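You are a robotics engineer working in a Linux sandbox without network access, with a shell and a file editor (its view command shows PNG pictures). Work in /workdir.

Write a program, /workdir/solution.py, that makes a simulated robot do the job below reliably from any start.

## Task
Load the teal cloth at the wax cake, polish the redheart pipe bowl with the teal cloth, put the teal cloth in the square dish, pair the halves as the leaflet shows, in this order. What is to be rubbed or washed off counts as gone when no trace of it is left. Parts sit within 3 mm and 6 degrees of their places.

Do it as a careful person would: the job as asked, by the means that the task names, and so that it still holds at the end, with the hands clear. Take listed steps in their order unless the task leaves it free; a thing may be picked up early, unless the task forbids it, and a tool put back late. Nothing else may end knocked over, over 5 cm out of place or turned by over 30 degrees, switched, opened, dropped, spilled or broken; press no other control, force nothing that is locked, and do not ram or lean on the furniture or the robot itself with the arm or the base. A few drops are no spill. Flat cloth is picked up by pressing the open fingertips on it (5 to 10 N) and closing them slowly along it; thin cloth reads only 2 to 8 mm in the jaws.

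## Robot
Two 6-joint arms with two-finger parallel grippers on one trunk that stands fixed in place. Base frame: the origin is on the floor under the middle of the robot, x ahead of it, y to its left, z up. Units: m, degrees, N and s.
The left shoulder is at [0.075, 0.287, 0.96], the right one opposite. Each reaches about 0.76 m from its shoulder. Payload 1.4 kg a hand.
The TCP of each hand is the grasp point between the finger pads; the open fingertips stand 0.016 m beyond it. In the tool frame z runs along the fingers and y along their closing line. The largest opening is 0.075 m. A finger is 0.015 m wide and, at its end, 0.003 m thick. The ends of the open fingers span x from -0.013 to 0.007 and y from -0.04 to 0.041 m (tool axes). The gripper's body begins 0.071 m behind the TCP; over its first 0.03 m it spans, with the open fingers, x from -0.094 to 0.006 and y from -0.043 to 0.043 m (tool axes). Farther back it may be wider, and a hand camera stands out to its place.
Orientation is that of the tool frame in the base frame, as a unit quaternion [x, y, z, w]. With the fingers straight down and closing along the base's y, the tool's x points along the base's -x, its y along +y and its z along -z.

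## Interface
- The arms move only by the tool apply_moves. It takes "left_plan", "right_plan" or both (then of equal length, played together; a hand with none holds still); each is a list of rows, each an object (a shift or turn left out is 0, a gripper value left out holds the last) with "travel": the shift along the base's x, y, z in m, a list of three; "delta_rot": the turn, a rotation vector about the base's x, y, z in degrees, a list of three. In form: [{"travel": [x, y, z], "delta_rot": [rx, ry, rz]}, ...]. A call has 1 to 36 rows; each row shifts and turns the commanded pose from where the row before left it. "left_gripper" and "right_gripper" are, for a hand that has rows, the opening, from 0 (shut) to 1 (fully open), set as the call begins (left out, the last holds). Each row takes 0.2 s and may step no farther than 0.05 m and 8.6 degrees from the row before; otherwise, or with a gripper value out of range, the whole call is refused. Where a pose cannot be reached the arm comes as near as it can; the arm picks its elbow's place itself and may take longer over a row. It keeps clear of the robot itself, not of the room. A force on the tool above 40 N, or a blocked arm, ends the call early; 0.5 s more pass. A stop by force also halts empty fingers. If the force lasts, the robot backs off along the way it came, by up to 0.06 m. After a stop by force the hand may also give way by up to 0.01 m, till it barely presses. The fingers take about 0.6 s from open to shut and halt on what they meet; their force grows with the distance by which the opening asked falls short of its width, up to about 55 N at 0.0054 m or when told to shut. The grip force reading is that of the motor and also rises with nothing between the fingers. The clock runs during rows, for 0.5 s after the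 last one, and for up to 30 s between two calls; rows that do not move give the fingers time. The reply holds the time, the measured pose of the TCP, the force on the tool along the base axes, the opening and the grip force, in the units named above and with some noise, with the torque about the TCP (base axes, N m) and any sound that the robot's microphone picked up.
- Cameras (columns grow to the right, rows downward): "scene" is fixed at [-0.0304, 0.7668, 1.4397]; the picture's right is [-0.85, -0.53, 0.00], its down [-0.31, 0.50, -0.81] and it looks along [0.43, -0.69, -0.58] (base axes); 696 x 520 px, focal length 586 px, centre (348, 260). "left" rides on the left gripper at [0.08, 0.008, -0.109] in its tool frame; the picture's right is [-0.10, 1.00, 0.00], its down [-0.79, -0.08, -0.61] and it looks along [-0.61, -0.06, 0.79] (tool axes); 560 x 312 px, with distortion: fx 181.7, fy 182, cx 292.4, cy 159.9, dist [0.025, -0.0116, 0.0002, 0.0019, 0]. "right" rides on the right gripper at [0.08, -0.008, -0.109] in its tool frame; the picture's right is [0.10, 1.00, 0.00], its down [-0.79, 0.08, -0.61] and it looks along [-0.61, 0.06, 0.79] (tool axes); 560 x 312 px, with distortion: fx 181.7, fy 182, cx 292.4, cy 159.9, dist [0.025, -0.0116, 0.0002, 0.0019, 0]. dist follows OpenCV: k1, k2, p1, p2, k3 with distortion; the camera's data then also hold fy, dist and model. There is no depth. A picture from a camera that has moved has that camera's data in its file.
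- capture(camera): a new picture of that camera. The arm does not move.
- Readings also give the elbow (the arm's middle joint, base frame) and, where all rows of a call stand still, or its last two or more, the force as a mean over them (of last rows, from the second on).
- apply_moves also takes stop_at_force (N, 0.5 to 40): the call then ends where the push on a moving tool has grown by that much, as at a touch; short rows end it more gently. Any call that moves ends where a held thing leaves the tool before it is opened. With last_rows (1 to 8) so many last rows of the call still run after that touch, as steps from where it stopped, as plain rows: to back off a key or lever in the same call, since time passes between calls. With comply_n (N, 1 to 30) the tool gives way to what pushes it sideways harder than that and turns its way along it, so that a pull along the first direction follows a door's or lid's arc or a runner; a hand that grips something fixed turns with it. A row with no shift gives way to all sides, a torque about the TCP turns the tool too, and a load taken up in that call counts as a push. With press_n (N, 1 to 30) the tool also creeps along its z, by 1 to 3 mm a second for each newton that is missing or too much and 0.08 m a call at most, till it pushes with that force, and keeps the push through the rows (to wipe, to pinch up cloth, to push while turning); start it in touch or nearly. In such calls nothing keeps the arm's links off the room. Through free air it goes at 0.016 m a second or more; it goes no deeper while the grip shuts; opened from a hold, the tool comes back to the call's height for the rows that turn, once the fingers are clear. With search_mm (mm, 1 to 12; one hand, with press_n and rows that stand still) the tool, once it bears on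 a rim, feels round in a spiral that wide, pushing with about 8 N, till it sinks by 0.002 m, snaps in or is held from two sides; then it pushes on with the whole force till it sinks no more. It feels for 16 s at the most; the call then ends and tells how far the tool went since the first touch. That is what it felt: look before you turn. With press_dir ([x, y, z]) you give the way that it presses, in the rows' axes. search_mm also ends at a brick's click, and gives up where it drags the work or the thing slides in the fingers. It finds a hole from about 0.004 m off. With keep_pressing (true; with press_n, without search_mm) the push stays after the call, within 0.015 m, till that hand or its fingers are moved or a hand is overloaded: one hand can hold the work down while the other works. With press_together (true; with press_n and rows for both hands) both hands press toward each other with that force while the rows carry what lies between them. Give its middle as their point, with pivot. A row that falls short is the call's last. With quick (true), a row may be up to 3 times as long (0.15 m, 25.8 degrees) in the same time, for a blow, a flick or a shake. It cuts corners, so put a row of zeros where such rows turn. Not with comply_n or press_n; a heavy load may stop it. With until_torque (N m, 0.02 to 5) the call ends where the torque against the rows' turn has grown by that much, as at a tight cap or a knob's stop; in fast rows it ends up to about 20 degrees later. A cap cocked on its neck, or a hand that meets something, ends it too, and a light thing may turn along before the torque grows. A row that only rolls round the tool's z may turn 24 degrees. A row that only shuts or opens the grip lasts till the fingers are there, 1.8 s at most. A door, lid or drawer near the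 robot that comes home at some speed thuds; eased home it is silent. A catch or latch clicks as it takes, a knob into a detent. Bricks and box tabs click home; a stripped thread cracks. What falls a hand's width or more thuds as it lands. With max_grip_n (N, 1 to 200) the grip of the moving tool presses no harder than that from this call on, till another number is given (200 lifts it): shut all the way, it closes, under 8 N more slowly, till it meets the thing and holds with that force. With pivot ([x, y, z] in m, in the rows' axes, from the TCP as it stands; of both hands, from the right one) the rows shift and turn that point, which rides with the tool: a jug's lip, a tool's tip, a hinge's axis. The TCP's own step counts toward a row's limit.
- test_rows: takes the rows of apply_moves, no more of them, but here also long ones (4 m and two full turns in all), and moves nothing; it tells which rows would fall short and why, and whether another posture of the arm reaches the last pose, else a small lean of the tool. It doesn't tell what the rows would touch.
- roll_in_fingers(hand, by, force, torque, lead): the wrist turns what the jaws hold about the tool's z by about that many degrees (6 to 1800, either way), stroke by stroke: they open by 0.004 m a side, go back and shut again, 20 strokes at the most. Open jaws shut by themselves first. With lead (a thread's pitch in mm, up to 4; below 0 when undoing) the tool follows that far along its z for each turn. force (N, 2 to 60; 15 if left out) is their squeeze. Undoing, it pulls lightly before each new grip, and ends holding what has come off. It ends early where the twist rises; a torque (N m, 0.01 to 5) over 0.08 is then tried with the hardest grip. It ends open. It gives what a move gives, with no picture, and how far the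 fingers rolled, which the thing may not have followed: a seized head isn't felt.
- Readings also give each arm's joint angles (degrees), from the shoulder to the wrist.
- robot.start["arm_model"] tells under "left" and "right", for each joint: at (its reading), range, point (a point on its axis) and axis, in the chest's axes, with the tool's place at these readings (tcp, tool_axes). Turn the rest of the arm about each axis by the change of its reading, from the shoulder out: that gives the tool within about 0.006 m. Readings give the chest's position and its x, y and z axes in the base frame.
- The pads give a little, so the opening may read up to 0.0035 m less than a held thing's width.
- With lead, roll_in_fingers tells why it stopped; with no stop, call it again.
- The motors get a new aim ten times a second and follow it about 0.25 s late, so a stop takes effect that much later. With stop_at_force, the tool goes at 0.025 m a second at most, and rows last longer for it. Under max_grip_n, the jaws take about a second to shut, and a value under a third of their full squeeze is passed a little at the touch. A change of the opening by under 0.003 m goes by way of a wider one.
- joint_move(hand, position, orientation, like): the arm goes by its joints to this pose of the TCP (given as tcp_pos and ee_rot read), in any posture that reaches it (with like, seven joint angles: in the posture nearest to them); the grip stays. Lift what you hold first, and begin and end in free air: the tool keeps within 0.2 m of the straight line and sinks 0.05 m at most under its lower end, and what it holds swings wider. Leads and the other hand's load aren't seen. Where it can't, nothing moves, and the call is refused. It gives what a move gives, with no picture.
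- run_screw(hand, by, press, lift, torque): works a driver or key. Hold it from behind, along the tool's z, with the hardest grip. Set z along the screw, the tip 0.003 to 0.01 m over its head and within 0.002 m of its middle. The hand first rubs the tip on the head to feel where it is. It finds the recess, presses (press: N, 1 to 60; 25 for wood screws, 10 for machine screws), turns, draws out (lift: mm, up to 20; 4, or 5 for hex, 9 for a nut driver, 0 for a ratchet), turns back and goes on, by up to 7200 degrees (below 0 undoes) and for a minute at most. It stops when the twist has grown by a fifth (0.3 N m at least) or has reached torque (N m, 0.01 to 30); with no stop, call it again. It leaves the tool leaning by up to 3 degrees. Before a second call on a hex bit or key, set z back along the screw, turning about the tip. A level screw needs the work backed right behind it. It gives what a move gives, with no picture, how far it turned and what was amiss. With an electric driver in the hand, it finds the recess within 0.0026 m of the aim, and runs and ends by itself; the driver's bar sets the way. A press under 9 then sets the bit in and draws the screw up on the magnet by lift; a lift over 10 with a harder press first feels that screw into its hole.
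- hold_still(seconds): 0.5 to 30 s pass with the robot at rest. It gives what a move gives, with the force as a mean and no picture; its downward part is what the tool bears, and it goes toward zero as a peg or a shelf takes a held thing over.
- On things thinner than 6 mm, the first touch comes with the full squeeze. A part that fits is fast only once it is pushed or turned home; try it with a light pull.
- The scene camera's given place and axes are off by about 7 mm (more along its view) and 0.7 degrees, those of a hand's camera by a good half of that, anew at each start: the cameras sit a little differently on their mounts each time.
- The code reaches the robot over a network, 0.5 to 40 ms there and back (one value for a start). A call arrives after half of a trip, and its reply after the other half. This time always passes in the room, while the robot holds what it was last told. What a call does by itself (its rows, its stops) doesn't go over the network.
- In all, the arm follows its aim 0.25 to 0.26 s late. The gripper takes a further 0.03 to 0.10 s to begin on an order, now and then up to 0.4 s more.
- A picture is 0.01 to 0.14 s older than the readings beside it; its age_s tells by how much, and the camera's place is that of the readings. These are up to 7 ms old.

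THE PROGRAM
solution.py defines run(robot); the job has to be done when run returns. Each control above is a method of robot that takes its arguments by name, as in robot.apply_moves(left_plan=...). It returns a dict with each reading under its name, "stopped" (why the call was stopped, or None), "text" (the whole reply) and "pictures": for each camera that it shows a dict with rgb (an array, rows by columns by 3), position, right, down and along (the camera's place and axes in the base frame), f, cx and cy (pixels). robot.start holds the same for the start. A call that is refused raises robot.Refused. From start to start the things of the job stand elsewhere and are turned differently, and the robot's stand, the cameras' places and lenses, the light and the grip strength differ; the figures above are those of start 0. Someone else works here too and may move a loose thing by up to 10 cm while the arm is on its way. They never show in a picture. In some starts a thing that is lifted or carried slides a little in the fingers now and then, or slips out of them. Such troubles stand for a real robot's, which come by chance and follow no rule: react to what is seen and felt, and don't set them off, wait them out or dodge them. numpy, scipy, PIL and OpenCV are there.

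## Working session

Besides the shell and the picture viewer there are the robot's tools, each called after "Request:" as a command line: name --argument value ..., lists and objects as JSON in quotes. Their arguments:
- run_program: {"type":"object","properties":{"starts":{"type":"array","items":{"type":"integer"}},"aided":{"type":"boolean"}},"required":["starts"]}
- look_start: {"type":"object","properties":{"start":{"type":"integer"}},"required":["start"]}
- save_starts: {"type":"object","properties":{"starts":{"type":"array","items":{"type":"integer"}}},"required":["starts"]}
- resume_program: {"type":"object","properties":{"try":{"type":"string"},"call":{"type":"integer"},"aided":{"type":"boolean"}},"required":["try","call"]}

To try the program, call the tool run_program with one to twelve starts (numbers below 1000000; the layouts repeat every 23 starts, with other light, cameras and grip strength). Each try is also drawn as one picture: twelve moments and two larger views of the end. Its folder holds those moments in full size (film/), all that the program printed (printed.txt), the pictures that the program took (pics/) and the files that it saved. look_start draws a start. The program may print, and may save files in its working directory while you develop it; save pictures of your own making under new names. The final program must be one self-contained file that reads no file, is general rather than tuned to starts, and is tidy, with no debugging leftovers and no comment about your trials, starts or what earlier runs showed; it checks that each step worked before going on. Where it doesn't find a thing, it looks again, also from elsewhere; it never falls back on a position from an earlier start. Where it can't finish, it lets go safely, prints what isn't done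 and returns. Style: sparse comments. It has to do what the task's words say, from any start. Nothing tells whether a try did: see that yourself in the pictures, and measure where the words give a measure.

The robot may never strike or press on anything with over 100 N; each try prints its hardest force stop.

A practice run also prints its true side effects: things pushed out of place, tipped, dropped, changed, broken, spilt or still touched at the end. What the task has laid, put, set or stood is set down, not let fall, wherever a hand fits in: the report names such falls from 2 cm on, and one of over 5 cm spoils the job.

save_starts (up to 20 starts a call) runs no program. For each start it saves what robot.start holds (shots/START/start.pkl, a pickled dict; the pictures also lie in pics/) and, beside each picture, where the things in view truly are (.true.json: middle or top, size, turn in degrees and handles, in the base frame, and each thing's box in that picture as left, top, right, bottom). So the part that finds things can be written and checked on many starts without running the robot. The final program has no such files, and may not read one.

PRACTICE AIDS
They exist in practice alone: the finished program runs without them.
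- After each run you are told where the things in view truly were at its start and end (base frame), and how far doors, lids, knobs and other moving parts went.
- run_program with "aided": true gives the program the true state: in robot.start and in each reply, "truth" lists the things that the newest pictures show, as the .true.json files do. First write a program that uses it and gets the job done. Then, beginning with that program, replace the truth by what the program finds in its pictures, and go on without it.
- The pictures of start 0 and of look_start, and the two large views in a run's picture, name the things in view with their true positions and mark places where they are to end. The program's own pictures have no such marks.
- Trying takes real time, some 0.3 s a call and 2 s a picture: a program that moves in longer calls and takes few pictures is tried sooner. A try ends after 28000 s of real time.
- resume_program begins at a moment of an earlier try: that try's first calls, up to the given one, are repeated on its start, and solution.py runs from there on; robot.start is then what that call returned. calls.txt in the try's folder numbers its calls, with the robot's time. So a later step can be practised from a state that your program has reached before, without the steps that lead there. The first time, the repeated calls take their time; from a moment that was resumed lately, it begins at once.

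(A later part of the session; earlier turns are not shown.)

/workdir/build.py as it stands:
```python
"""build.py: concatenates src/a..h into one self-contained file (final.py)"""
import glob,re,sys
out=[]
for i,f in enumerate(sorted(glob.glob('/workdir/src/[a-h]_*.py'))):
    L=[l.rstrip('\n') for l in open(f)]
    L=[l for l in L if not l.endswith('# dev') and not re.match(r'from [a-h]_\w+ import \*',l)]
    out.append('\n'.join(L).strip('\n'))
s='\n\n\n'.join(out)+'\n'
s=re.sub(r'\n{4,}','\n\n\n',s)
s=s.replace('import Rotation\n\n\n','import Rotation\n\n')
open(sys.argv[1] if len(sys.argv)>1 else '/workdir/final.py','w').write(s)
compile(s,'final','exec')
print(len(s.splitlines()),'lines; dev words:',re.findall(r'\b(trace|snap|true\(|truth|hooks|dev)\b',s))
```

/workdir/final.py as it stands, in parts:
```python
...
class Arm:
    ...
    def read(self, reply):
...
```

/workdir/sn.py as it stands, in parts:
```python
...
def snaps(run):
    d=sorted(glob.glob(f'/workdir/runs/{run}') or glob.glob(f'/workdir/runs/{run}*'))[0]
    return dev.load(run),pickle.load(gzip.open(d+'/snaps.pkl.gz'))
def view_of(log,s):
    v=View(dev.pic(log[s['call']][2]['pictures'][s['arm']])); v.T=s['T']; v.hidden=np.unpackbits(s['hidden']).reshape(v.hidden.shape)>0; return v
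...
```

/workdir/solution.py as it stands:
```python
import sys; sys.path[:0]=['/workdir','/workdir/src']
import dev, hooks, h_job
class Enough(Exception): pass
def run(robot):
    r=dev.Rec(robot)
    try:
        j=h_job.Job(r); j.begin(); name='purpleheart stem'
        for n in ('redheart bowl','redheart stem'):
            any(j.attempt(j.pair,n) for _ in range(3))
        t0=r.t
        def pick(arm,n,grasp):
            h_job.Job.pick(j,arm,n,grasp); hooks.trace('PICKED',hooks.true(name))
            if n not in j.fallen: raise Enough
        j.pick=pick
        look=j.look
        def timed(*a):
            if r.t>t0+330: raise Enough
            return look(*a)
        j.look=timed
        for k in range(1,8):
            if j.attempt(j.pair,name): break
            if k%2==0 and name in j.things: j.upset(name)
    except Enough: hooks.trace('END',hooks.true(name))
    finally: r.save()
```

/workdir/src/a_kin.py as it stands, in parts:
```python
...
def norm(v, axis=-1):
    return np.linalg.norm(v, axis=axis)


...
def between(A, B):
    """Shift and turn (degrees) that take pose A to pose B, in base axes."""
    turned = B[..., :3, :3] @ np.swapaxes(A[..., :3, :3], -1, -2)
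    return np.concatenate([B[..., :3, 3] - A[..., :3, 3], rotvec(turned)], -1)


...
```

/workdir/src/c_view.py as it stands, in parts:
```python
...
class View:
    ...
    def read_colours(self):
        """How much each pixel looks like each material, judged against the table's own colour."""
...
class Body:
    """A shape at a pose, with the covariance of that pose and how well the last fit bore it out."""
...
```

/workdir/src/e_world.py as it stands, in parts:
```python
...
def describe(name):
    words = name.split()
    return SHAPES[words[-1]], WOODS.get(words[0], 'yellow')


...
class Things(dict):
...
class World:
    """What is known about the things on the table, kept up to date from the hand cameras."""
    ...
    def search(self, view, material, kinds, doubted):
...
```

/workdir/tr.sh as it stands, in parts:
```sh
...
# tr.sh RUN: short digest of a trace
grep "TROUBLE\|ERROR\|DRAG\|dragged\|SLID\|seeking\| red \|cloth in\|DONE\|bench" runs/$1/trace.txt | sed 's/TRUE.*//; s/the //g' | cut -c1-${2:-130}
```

Request:
run_program --starts '[104,81,35,12]' --aided true

```text
start 104: the program ran to its end; ended at 408 s after 207 calls; force stops 0; side effects: wj purpleheart stem is still touched; picture: runs/040_start104/film.png
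truly, at the start (base frame, m): teal cloth middle [0.505, 0.052, 0.742], its own corners [[0.458, 0.099, 0.742], [0.467, 0.0, 0.742], [0.551, 0.005, 0.742], [0.542, 0.105, 0.742]], 100% lying open; wax cake middle [0.42, -0.044, 0.755], turned 75.0 degrees; redheart pipe bowl middle [0.464, -0.251, 0.757], turned 37.0 degrees; square dish top [0.3, -0.188, 0.744], turned 104.0 degrees; boxwood pipe bowl middle [0.421, 0.173, 0.757], turned 136.0 degrees; boxwood pipe stem middle [0.427, -0.163, 0.745], turned 19.0 degrees; purpleheart pipe bowl middle [0.412, 0.502, 0.757], turned -149.0 degrees; purpleheart pipe stem middle [0.737, 0.016, 0.745], turned -2.0 degrees; holly pipe bowl middle [0.496, 0.341, 0.757], turned 173.0 degrees; holly pipe stem middle [0.559, -0.05, 0.745], turned 11.0 degrees; ebony pipe bowl middle [0.426, 0.316, 0.757], turned -175.0 degrees; ebony pipe stem middle [0.651, -0.163, 0.745], turned 3.0 degrees; redheart pipe stem middle [0.689, -0.088, 0.745], turned 1.0 degrees; square dish middle [0.3, -0.188, 0.748], turned 104.0 degrees; small drill bush middle [0.475, 0.539, 0.758], turned -90.0 degrees; small drill bush middle [0.515, 0.539, 0.758], turned -90.0 degrees
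truly, at the end (base frame, m): teal cloth middle [0.505, 0.052, 0.742], its own corners [[0.458, 0.099, 0.742], [0.467, 0.0, 0.742], [0.551, 0.005, 0.742], [0.542, 0.105, 0.742]], 100% lying open; wax cake middle [0.42, -0.044, 0.755], turned 75.0 degrees; redheart pipe bowl middle [0.635, 0.036, 0.767], turned 0.0 degrees; square dish top [0.3, -0.188, 0.744], turned 104.0 degrees; boxwood pipe stem middle [0.427, -0.163, 0.745], turned 19.0 degrees; purpleheart pipe bowl middle [0.412, 0.502, 0.757], turned -149.0 degrees; purpleheart pipe stem middle [0.663, -0.074, 0.751], turned -153.0 degrees; holly pipe bowl middle [0.496, 0.341, 0.757], turned 173.0 degrees; holly pipe stem middle [0.559, -0.05, 0.745], turned 11.0 degrees; ebony pipe bowl middle [0.426, 0.316, 0.757], turned -175.0 degrees; ebony pipe stem middle [0.645, -0.171, 0.745], turned 5.0 degrees; redheart pipe stem middle [0.635, 0.035, 0.783], turned 0.0 degrees; small drill bush middle [0.475, 0.539, 0.758], turned -90.0 degrees; small drill bush middle [0.475, 0.581, 0.758], turned -90.0 degrees; small drill bush middle [0.515, 0.539, 0.758], turned -90.0 degrees; small drill bush middle [0.515, 0.581, 0.758], turned -90.0 degrees

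start 81: the program ran to its end; ended at 364 s after 214 calls; force stops 0; side effects: wj purpleheart stem is still touched; picture: runs/040_start81/film.png
truly, at the start (base frame, m): teal cloth middle [0.505, 0.052, 0.742], its own corners [[0.458, 0.099, 0.742], [0.467, 0.0, 0.742], [0.551, 0.005, 0.742], [0.542, 0.105, 0.742]], 100% lying open; wax cake middle [0.42, -0.044, 0.755], turned 75.0 degrees; redheart pipe bowl middle [0.464, -0.251, 0.757], turned 37.0 degrees; square dish top [0.3, -0.188, 0.744], turned 104.0 degrees; boxwood pipe bowl middle [0.421, 0.173, 0.757], turned 136.0 degrees; boxwood pipe stem middle [0.427, -0.163, 0.745], turned 19.0 degrees; purpleheart pipe bowl middle [0.412, 0.502, 0.757], turned -149.0 degrees; purpleheart pipe stem middle [0.737, 0.016, 0.745], turned -2.0 degrees; holly pipe bowl middle [0.496, 0.341, 0.757], turned 173.0 degrees; holly pipe stem middle [0.559, -0.05, 0.745], turned 11.0 degrees; ebony pipe bowl middle [0.426, 0.316, 0.757], turned -175.0 degrees; ebony pipe stem middle [0.651, -0.163, 0.745], turned 3.0 degrees; redheart pipe stem middle [0.689, -0.088, 0.745], turned 1.0 degrees; square dish middle [0.3, -0.188, 0.748], turned 104.0 degrees
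truly, at the end (base frame, m): teal cloth middle [0.505, 0.052, 0.742], its own corners [[0.458, 0.099, 0.742], [0.467, 0.0, 0.742], [0.551, 0.005, 0.742], [0.542, 0.105, 0.742]], 100% lying open; wax cake middle [0.42, -0.044, 0.755], turned 75.0 degrees; redheart pipe bowl middle [0.635, 0.035, 0.767], turned 0.0 degrees; square dish top [0.3, -0.188, 0.744], turned 104.0 degrees; boxwood pipe bowl middle [0.421, 0.173, 0.757], turned 136.0 degrees; boxwood pipe stem middle [0.427, -0.163, 0.745], turned 19.0 degrees; purpleheart pipe bowl middle [0.412, 0.502, 0.757], turned -149.0 degrees; purpleheart pipe stem middle [0.661, -0.083, 0.745], turned 12.0 degrees; holly pipe bowl middle [0.496, 0.341, 0.757], turned 173.0 degrees; holly pipe stem middle [0.559, -0.05, 0.745], turned 11.0 degrees; ebony pipe bowl middle [0.426, 0.316, 0.757], turned -175.0 degrees; ebony pipe stem middle [0.649, -0.167, 0.745], turned 2.0 degrees; redheart pipe stem middle [0.635, 0.036, 0.783], turned 0.0 degrees; small drill bush middle [0.475, 0.539, 0.758], turned -90.0 degrees; small drill bush middle [0.475, 0.581, 0.758], turned -90.0 degrees; small drill bush middle [0.515, 0.539, 0.758], turned -90.0 degrees

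start 35: the program ran to its end; ended at 419 s after 238 calls; force stops 0; side effects: wj purpleheart stem is still touched; picture: runs/040_start35/film.png
truly, at the start (base frame, m): teal cloth middle [0.505, 0.052, 0.742], its own corners [[0.458, 0.099, 0.742], [0.467, 0.0, 0.742], [0.551, 0.005, 0.742], [0.542, 0.105, 0.742]], 100% lying open; wax cake middle [0.42, -0.044, 0.755], turned 75.0 degrees; redheart pipe bowl middle [0.464, -0.251, 0.757], turned 37.0 degrees; square dish top [0.3, -0.188, 0.744], turned 104.0 degrees; boxwood pipe bowl middle [0.421, 0.173, 0.757], turned 136.0 degrees; boxwood pipe stem middle [0.427, -0.163, 0.745], turned 19.0 degrees; purpleheart pipe bowl middle [0.412, 0.502, 0.757], turned -149.0 degrees; purpleheart pipe stem middle [0.737, 0.016, 0.745], turned -2.0 degrees; holly pipe bowl middle [0.496, 0.341, 0.757], turned 173.0 degrees; holly pipe stem middle [0.559, -0.05, 0.745], turned 11.0 degrees; ebony pipe bowl middle [0.426, 0.316, 0.757], turned -175.0 degrees; ebony pipe stem middle [0.651, -0.163, 0.745], turned 3.0 degrees; redheart pipe stem middle [0.689, -0.088, 0.745], turned 1.0 degrees; square dish middle [0.3, -0.188, 0.748], turned 104.0 degrees
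truly, at the end (base frame, m): teal cloth middle [0.505, 0.052, 0.742], its own corners [[0.458, 0.099, 0.742], [0.467, 0.0, 0.742], [0.551, 0.005, 0.742], [0.542, 0.105, 0.742]], 100% lying open; wax cake middle [0.42, -0.044, 0.755], turned 75.0 degrees; redheart pipe bowl middle [0.635, 0.035, 0.767], turned 1.0 degrees; boxwood pipe bowl middle [0.421, 0.173, 0.757], turned 136.0 degrees; boxwood pipe stem middle [0.427, -0.163, 0.745], turned 19.0 degrees; purpleheart pipe bowl middle [0.412, 0.502, 0.757], turned -149.0 degrees; purpleheart pipe stem middle [0.661, -0.076, 0.745], turned 26.0 degrees; holly pipe bowl middle [0.496, 0.341, 0.757], turned 173.0 degrees; holly pipe stem middle [0.556, -0.052, 0.745], turned 11.0 degrees; ebony pipe bowl middle [0.426, 0.316, 0.757], turned -175.0 degrees; ebony pipe stem middle [0.647, -0.174, 0.745], turned -3.0 degrees; redheart pipe stem middle [0.635, 0.036, 0.784], turned 0.0 degrees; small drill bush middle [0.475, 0.539, 0.758], turned -90.0 degrees; small drill bush middle [0.475, 0.581, 0.758], turned -90.0 degrees; small drill bush middle [0.515, 0.539, 0.758], turned -90.0 degrees; square dish middle [0.3, -0.188, 0.748], turned 104.0 degrees

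start 12: the program ran to its end; ended at 476 s after 293 calls; force stops 1, the hardest at 40 N; side effects: wj purpleheart stem is still touched; picture: runs/040_start12/film.png
truly, at the start (base frame, m): teal cloth middle [0.505, 0.052, 0.742], its own corners [[0.458, 0.099, 0.742], [0.467, 0.0, 0.742], [0.551, 0.005, 0.742], [0.542, 0.105, 0.742]], 100% lying open; wax cake middle [0.42, -0.044, 0.755], turned 75.0 degrees; redheart pipe bowl middle [0.464, -0.251, 0.757], turned 37.0 degrees; square dish top [0.3, -0.188, 0.744], turned 104.0 degrees; boxwood pipe bowl middle [0.421, 0.173, 0.757], turned 136.0 degrees; boxwood pipe stem middle [0.427, -0.163, 0.745], turned 19.0 degrees; purpleheart pipe bowl middle [0.412, 0.502, 0.757], turned -149.0 degrees; purpleheart pipe stem middle [0.737, 0.016, 0.745], turned -2.0 degrees; holly pipe bowl middle [0.496, 0.341, 0.757], turned 173.0 degrees; holly pipe stem middle [0.559, -0.05, 0.745], turned 11.0 degrees; ebony pipe bowl middle [0.426, 0.316, 0.757], turned -175.0 degrees; ebony pipe stem middle [0.651, -0.163, 0.745], turned 3.0 degrees; redheart pipe stem middle [0.689, -0.088, 0.745], turned 1.0 degrees; square dish middle [0.3, -0.188, 0.748], turned 104.0 degrees
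truly, at the end (base frame, m): teal cloth middle [0.505, 0.052, 0.742], its own corners [[0.458, 0.099, 0.742], [0.467, 0.0, 0.742], [0.551, 0.005, 0.742], [0.542, 0.105, 0.742]], 100% lying open; wax cake middle [0.42, -0.044, 0.755], turned 75.0 degrees; redheart pipe bowl middle [0.635, 0.035, 0.767], turned 0.0 degrees; square dish top [0.3, -0.188, 0.744], turned 104.0 degrees; boxwood pipe bowl middle [0.421, 0.173, 0.757], turned 136.0 degrees; boxwood pipe stem middle [0.427, -0.163, 0.745], turned 19.0 degrees; purpleheart pipe bowl middle [0.412, 0.502, 0.757], turned -149.0 degrees; purpleheart pipe stem middle [0.714, -0.06, 0.745], turned 7.0 degrees; holly pipe bowl middle [0.496, 0.341, 0.757], turned 173.0 degrees; holly pipe stem middle [0.559, -0.05, 0.745], turned 11.0 degrees; ebony pipe bowl middle [0.426, 0.316, 0.757], turned -175.0 degrees; ebony pipe stem middle [0.651, -0.163, 0.745], turned 3.0 degrees; redheart pipe stem middle [0.635, 0.036, 0.783], turned 0.0 degrees; small drill bush middle [0.475, 0.539, 0.758], turned -90.0 degrees; small drill bush middle [0.475, 0.581, 0.758], turned -90.0 degrees; small drill bush middle [0.515, 0.539, 0.758], turned -90.0 degrees
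Setback: the right arm was stopped: stopped in row 16 (right hand): the force on the tool passed its limit at 40 N (the readings are from after the stop); the commanded pose is now the measured one.
Setback: the purpleheart stem is not where it was.
```

```bash
cd /workdir && cp old/final037.py solution.py; for s in 104 81 35 12; do echo == $s; grep -a "DRAG\|TROUBLE\|recognise\|nipped\|PICKED" runs/040_start$s/trace.txt | sed 's/purpleheart stem//; s/ t[0-9]* / /; s/ right / /' | cut -c1-122 | head -12; done
```

```text
== 104
136 p54 DRAG  False [11.2 -38.4 0.0] [-11.0 -0.0 15.3] [22, 87, 36, 0, 0, -102] TRUE [102.0, -144.0, 5.0] -2.0 15
147 p58 DRAG  False [10.7 -38.5 0.0] [-14.0 0.0 14.5] [23, 87, 36, 0, -5, -106] TRUE [110.0, -150.0, 5.0] -3.0 15
163 p62 DRAG  False [-38.2 -11.8 0.0] [-14.0 -0.0 14.5] [20, 88, 36, 0, -5, -106] TRUE [124.0, -181.0, 5.0] 0.0 15
175 p66 DRAG  True [-56.6 -56.6 0.0] [8.6 -1.6 13.2] [24, 81, 38, 6, -3, 1] TRUE [85.0, -182.0, 11.0] -167.0 180
188 p69 nipped 25.60
207 p74 PICKED TRUE [28.0, -234.0, 11.0] -153.0 180
== 81
133 p53 DRAG  False [11.4 -38.4 0.0] [-14.0 -0.0 14.5] [24, 87, 36, 1, -5, -106] TRUE [102.0, -144.0, 5.0] -2.0 15
145 p57 DRAG  False [9.8 -38.8 0.0] [-14.0 -0.0 14.5] [23, 88, 33, 3, -12, -96] TRUE [119.0, -173.0, 5.0] -3.0 15
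157 p61 DRAG  False [-39.0 -9.0 0.0] [-13.9 -0.0 14.5] [22, 86, 36, 3, -20, -102] TRUE [130.0, -212.0, 5.0] -5.0 15
168 p65 DRAG  False [-38.9 -9.3 0.0] [-7.9 0.0 16.2] [19, 86, 35, 3, -12, -96] TRUE [124.0, -213.0, 5.0] -5.0 15
179 p69 DRAG  False [-39.2 -7.8 0.0] [-2.0 -0.0 17.8] [19, 84, 41, 0, -12, -96] TRUE [117.0, -216.0, 5.0] -7.0 15
190 p73 DRAG  True [-73.9 -30.6 0.0] [-14.7 3.9 7.5] [23, 87, 24, 15, -9, -4] TRUE [98.0, -218.0, 5.0] -6.0 15
200 p76 nipped 25.50
214 p81 PICKED TRUE [26.0, -243.0, 5.0] 12.0 15
== 35
133 p54 DRAG  False [10.2 -38.7 0.0] [-11.0 -0.0 15.3] [23, 86, 39, -1, -4, -105] TRUE [102.0, -144.0, 5.0] -2.0 15
144 p58 DRAG  False [9.4 -38.9 0.0] [-8.0 -0.1 16.2] [23, 87, 37, 0, -11, -111] TRUE [115.0, -169.0, 5.0] -3.0 15
155 p62 DRAG  False [-39.1 -8.3 0.0] [-14.0 -0.0 14.5] [22, 87, 36, 1, -12, -111] TRUE [127.0, -185.0, 5.0] -6.0 15
166 p66 DRAG  False [-38.6 -10.5 0.0] [-11.0 -0.0 15.3] [20, 87, 37, 0, -5, -106] TRUE [120.0, -183.0, 5.0] -2.0 15
177 p70 DRAG  False [-37.5 -13.9 0.0] [-2.0 -0.0 17.8] [22, 84, 39, 2, 15, 103] TRUE [108.0, -182.0, 5.0] 3.0 15
189 p74 DRAG  False [-37.0 -15.3 0.0] [-8.0 -0.0 16.2] [22, 82, 40, 6, -11, -96] TRUE [103.0, -183.0, 5.0] 4.0 15
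201 p78 DRAG  False [-39.5 -6.2 0.0] [-2.0 0.0 17.8] [22, 79, 46, 0, 16, 87] TRUE [91.0, -184.0, 5.0] 9.0 15
215 p82 DRAG  True [-56.6 -56.6 0.0] [-14.7 3.9 7.5] [23, 81, 37, 9, 4, 5] TRUE [83.0, -186.0, 5.0] 9.0 15
223 p85 nipped 25.30
238 p90 PICKED TRUE [26.0, -236.0, 5.0] 26.0 15
== 12
140 p55 DRAG  False [10.9 -38.5 0.0] [-14.0 -0.0 14.5] [24, 86, 38, 0, -5, -106] TRUE [102.0, -144.0, 5.0] -2.0 15
154 p59 DRAG  False [-38.4 -11.1 0.0] [-14.0 -0.0 14.5] [21, 86, 37, 0, -5, -106] TRUE [118.0, -175.0, 5.0] -2.0 15
168 p63 DRAG  False [-37.6 -13.6 0.0] [-2.0 -0.0 17.8] [21, 86, 37, 0, -5, -106] TRUE [108.0, -174.0, 5.0] 3.0 15
179 p67 DRAG  False [-37.6 -13.5 0.0] [-2.0 -0.0 17.8] [20, 86, 37, 0, 1, -102] TRUE [103.0, -175.0, 5.0] 2.0 15
191 p71 DRAG  False [-38.0 -12.4 0.0] [-2.0 -0.0 17.8] [23, 81, 41, 4, 14, 73] TRUE [88.0, -176.0, 5.0] 1.0 15
204 p75 DRAG  False [-37.2 -14.6 0.0] [-2.0 -0.0 17.8] [23, 78, 51, -4, -12, -81] TRUE [81.0, -177.0, 5.0] 3.0 15
215 p79 DRAG  False [-37.1 -14.9 0.0] [-5.0 -0.0 17.0] [25, 78, 44, 2, 1, 18] TRUE [71.0, -180.0, 5.0] 4.0 15
223 p82 TROUBLE the arm was stopped: stopped in row 16 (right hand): the force on the tool passed its limit at 40 N (the r
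224 p82 DRAG  False [14.7 -37.2 0.0] [-5.0 -0.0 17.0] [24, 74, 56, -7, -13, -66] TRUE [59.0, -182.0, 5.0] 7.0 15
227 p83 TROUBLE the  is not where it was
237 p87 recognise  0.87 [702.5 -33.7 747.2] [-0.0 0.0 1.0] 6.74 TRUE [59.0, -182.0, 5.0] 7.0 15
237 p87 DRAG  False [16.7 -36.3 0.0] [-2.0 -0.0 17.8] [24, 74, 53, -4, 2, 3] TRUE [59.0, -182.0, 5.0] 7.0 15
```

```bash
cd /workdir; cat > t14.py <<'EOF'
import sys,glob,pickle,gzip; sys.path[:0]=['/workdir','/workdir/src']
import dev, e_world
from e_world import *
print(open('sn.py').read()[:900])
EOF
python t14.py; head -c 700 surv.py; echo; head -c 900 sl5.py; nproc
```

```text
"""sn.py RUN picture-numbers [cols scale crop]: overlays of the program's own fits"""
from vis import *
import gzip,pickle
def snaps(run):
    d=sorted(glob.glob(f'/workdir/runs/{run}') or glob.glob(f'/workdir/runs/{run}*'))[0]
    return dev.load(run),pickle.load(gzip.open(d+'/snaps.pkl.gz'))
def view_of(log,s):
    v=View(dev.pic(log[s['call']][2]['pictures'][s['arm']])); v.T=s['T']; v.hidden=np.unpackbits(s['hidden']).reshape(v.hidden.shape)>0; return v
def overlay(log,s,k,scale=1,crop=None,marks=True):
    v=view_of(log,s); B=[Body(SHAPES['rack'],s['rack'])]; B[0].support=1
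    for n,(T,su,m,t) in s['things'].items():
        b=Body(SHAPES[n.split()[-1]],T); b.support=float(n in s['fresh']); B.append(b)
    if s['held']:
        b=Body(SHAPES[s['held'][0].split()[-1]],s['held'][1]); b.support=s['held'][2]; B.append(b); v.hidden[:]=False
    im=draw(v,B if marks else [],scale,crop,B,m
from vis import *
import time
class Fake:
    def __init__(s,log):
        s.start=dict(log[0][2]); s.start['pictures']={c:dev.pic(p) for c,p in s.start['pictures'].items()}
    def capture(s,camera): return {'pictures':{camera:dev.pic(s.next['pictures'][camera])}}
def report(w,T):
    c=np.array(T['teal cloth']['centre']); A=on_table(c[0]+.130,c[1]+.108)@inv(w.rack.T); o=[]
    for n in PARTS+['wax','dish']:
        if n not in w.things: o.append(n[:3]+n.split()[-1][0]+' MISSING'); continue
        b=w.things[n]; e=between(tpose(T[tname(n)]),A@b.T); y=e[5] if ' ' in n else wrap(2*e[5])/2
        o.append(f"{n[:3]+n.split()[-1][0].upper()} {norm(e[:2])*1e3:.0f}/{y:.0f}/{b.trust:.2f}")
    k=
"""check_held on all carry pictures"""
from sn import *
import e_world, types
from e_world import *
D=pickle.load(open('v/carry.pkl','rb'))
def setup(d):
    v=View(d['pic']); v.T=d['tool']@d['mount']; v.hidden=v.cover([apply(d['tool'],p) for p in hand_pieces(d['gap'])],2); v.read_colours()
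    shape,mat=describe(d['name']); held=Body(shape,d['T'].copy(),material=mat); held.name=d['name']
    arm=types.SimpleNamespace(T=d['tool'],held=held); w=types.SimpleNamespace(rack=Body(SHAPES['rack'],d['rack'],material='wood'))
    return v,arm,w
if __name__=='__main__':
    msgs=[]; e_world.trace=lambda *a: msgs.append(a); ims=[]
    for i,d in enumerate(D):
        v,arm,w=setup(d); msgs.clear(); World.check_held(w,v,arm)
        if msgs:
            mv=(apply(arm.T@arm.held.T,arm.held.shape.middle)-apply(arm.T@d['T'],arm.held.shape.middle))*1e3
            print(i,d['run'],d['p'],d['n'],d['name'2
```

```bash
cd /workdir && cat > t14.py <<'EOF'
"""search for the holly parts from scratch in recorded views, with and without the shade map"""
from sn import *
import e_world,types
from e_world import *
import collections
res=collections.Counter()
for run in sys.argv[1:]:
    log,S=snaps(run)
    for k in list(range(2,17,2))+list(range(20,len(S),14)):
        s=S[k]
        if s['held'] or not all(n in s['things'] for n in ('holly bowl','holly stem')): continue
        v=view_of(log,s); v.read_colours(); shade=v.maps['shaded']
        for mode in (0,1):
            v.maps['shaded']=shade*mode; v.fresh=set()
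            w=World.__new__(World); w.rack=Body(SHAPES['rack'],s['rack'],material='wood'); w.things=Things()
            for n,(T,su,m,t) in s['things'].items():
                if 'holly' not in n:
                    b=Body(SHAPES[n.split()[-1]],T,material=describe(n)[1] if n not in('cloth','dish') else None); b.trust=t; b.merit=m; w.things[n]=b
            w.search(v,'pale',['holly bowl','holly stem'],{'holly bowl','holly stem'})
            for n in ('holly bowl','holly stem'):
                if n in w.things:
                    b=w.things[n]; e=between(s['things'][n][0],b.T); ok=norm(e[:2])<.012 and abs(e[5])<20
                    res[mode,ok,b.trust>.5]+=1
                    if not ok and mode: print(run,k,n,(b.middle*1e3).round(),(e*[1e3,1e3,1e3,1,1,1]).round(),round(b.merit,2),round(b.trust,2),round(s['things'][n][3],2))
print(sorted(res.items()))
EOF
(timeout 500 python t14.py 035_start57 035_start64 035_start24 035_start37 034_start62 034_start65 039_start27 > v/a.txt 2>&1 &) ; timeout 500 python t14.py 035_start29 035_start48 035_start63 035_start67 034_start30 034_start61 034_start68; sleep 8; cat v/a.txt; timeout 200 python sl5.py | cut -c1-150 | grep -i holly
```

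```text
[((0, np.True_, np.False_), 12), ((0, np.True_, np.True_), 32), ((1, np.True_, np.False_), 12), ((1, np.True_, np.True_), 32)]
035_start37 10 holly stem [691. 240. 747.] [ 182.  490.    0.    0.   -0. -173.] 0.61 0.13 0.8
039_start27 6 holly stem [ 492. -123.  747.] [  1.  -3.  -0.  -0.   0. 164.] 0.51 0.24 0.84
[((0, np.False_, np.False_), 2), ((0, np.True_, np.False_), 15), ((0, np.True_, np.True_), 35), ((1, np.False_, np.False_), 2), ((1, np.True_, np.False_), 16), ((1, np.True_, np.True_), 35)]
174 018_start19 112 0 holly bowl [-0.7 -0.  -1.8] pitch 0.5 [0.17 0.76]
175 018_start19 113 1 holly bowl [-0.7 -0.  -1.7] pitch 0.5 [0.09 0.99]
294 024_start40 181 0 holly bowl [-2.2  0.1 -2.5] pitch 2.0 [0.13 0.8 ]
295 024_start40 182 1 holly bowl [-1.2  0.1 -2.5] pitch -0.9 [0.27 0.84]
```

```bash
cd /workdir && python build.py && python unused.py && cp final.py solution.py && cp final.py old/final041.py && rm -rf old/src041 && cp -r src old/src041 && diff old/final037.py final.py; grep -c "trace\|snap\|# dev" solution.py
```

```text
2295 lines; dev words: ['trace', 'trace']
unused def run
longest [144, 145, 145, 147, 147, 152, 152, 155]
414a415
>             'shaded': ramp(vivid, 0.44, 0.36) * ramp(0.55 * a - 0.83 * b, 0.15, 0.22) * ramp(light, -0.6, -0.85) * ramp(light, -1.7, -1.4),
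880,881c881,885
<     return (inside.sum() / whole.sum() * view.shows(uv, -1, False).mean(), image[inside].mean(),
<             1 - image[around].sum() / (around.sum() + 10))
---
>     fill = image[inside].mean()
>     if body.material == 'pale':
>         # Pale wood turns a dull brown in the shade, which counts only beside a lit face.
>         fill += min(view.maps['shaded'][inside].mean(), 3 * fill)
>     return inside.sum() / whole.sum() * view.shows(uv, -1, False).mean(), fill, 1 - image[around].sum() / (around.sum() + 10)
999a1004,1008
>     def behind_rack(self, P):
>         """How far points lie in from the open table, where the rack's rail hides them."""
>         x, y, _ = apply(inv(self.rack.T), P).T
>         return (x > 0.03) * np.maximum(0.183 - np.abs(y), 0)
> 
1537,1539c1546,1547
<     def ways_in(self, kind, part):
<         """Free shifts of a part over the table, each with the cost of grasping it afterwards."""
<         ways = np.vstack([ring(length, 16) for length in (0.03, 0.055, 0.08)])
---
>     def after(self, kind, part, ways):
>         """For each shift of a part over the table, the cost of getting at it afterwards."""
1542,1544d1549
<         ways = ways[(room[1:] > np.minimum(room[0], 0.007)).all(0)]
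<         if not len(ways):
<             raise Trouble('a part is hemmed in')
1547c1552,1553
<         return ways, np.minimum(later, 20) + 100 * np.maximum(reach, 0.62) + 30 * norm(ways)
---
>         cost = np.minimum(later, 20) + 100 * np.maximum(reach, 0.62) + 90 * self.world.behind_rack(part.middle + ways)
>         return np.where((room[1:] > np.minimum(room[0], 0.007)).all(0), cost, np.inf)
1551c1557,1558
<         ways, worth = self.ways_in(kind, part)
---
>         ways = np.vstack([ring(length, 16) for length in (0.03, 0.055, 0.08)])
>         worth = self.after(kind, part, ways) + 30 * norm(ways)
1561,1565c1568,1573
<         """A hand, its pose with the shut tips on top of a part, and the shift to make with it."""
<         solid, (ways, worth) = part.shape.solids[0], self.ways_in(kind, part)
<         worth += 150 * (part.pieces()[0][:, 2].max() - TABLE - 0.02) * np.abs(ways @ part.T[:3, 1]) / norm(ways)
<         along = np.array([0.004, 0.012] if kind == 'bowl' else [-0.0155, -0.012, -0.006, 0.002, 0.01])
<         points = apply(part.T, part.shape.middle + np.outer(along, (1, 0, 0)))
---
>         """A hand, its pose with the shut tips on top of a part, and the stroke to make with it.
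> 
>         The tips grip no better than the table does, so a part follows fully only up the slope of its top. Straight down the
>         slope it is rocked a little way along as they pass over its edge.
>         """
>         solid = part.shape.solids[0]
1567a1576,1583
>         rise = -planes[planes[:, 2].argmax(), :3] * (1, 1, 0)
>         ways = ring(0.04, 20) @ rz(np.degrees(np.arctan2(rise[1], rise[0]))).T
>         slope = ways @ rise / 0.04
>         share = np.select([slope > 0.06, slope < -0.24, norm(rise) < 0.12], [1, 0.2, 0.4], 0)
>         worth = 8 * self.after(kind, part, share[:, None] * ways) + np.where(share > 0, 0, np.inf)
>         worth += 150 * max(part.pieces()[0][:, 2].max() - TABLE - 0.02, 0) * np.abs(ways @ part.T[:3, 1]) / norm(ways)
>         along = np.array([0.004, 0.012]) if kind == 'bowl' else np.arange(-0.012, 0.01, 0.003)
>         points = apply(part.T, part.shape.middle + np.outer(along, (1, 0, 0)))
1579,1581c1595,1597
<             cost += 100 * norm(apply(T, [TIP])[:, 0, :2] - part.middle[:2])
<             for k in np.argsort(cost)[:8]:
<                 total = cost[k] + worth + np.maximum(*[self.cost(arm, pose(p=s * ways) @ T[k], 0) for s in (0.5, 1)])
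---
>             cost += 450 * norm(apply(T, [TIP])[:, 0, :2] - part.middle[:2]) + 0.7 * np.maximum(BENT - 8 - np.nan_to_num(arm.joints(T)[:, 2]), 0)
>             for k in np.argsort(cost)[:24]:
>                 total = cost[k] + worth + 0.4 * np.maximum(*[self.cost(arm, pose(p=s * ways) @ T[k], 0) for s in (0.5, 1)])
1659c1675,1676
<         for arm in sorted(self.arms, key=lambda a: (a.held is not None, -a.side * point[1])):
---
>         across = point[1] - self.rack.middle[1] * (self.behind_rack(point) > 0)
>         for arm in sorted(self.arms, key=lambda a: (a.held is not None, -a.side * across)):
1710a1728
>             arm.mishaps.append(planned @ T)
1922c1940
<         path += [arm.lean(arm.joints(shift(*s * way) @ T), pull - 3 * UP, TIP) for s in np.linspace(0, 1, int(norm(way) / 0.005))]
---
>         path += [arm.lean(arm.joints(shift(*s * way) @ T), pull - 3 * UP, TIP) for s in np.linspace(0, 1, 9)]
2210c2228
<             if cost < least and faults[name] < 7 and (name == bowl or bowl not in left_over):
---
>             if cost < least and faults[name] < 10 and (name == bowl or bowl not in left_over):
1
```

```bash
cd /workdir && cmp solution.py old/final041.py && echo same && python -c "import solution; print('ok')" && wc -l solution.py && ls runs | tail -15
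```

```text
same
ok
2295 solution.py
037_start85
037_start88
038_start104
038_start35
038_start58
038_start81
039_start104
039_start12
039_start27
039_start35
039_start81
040_start104
040_start12
040_start35
040_start81
```

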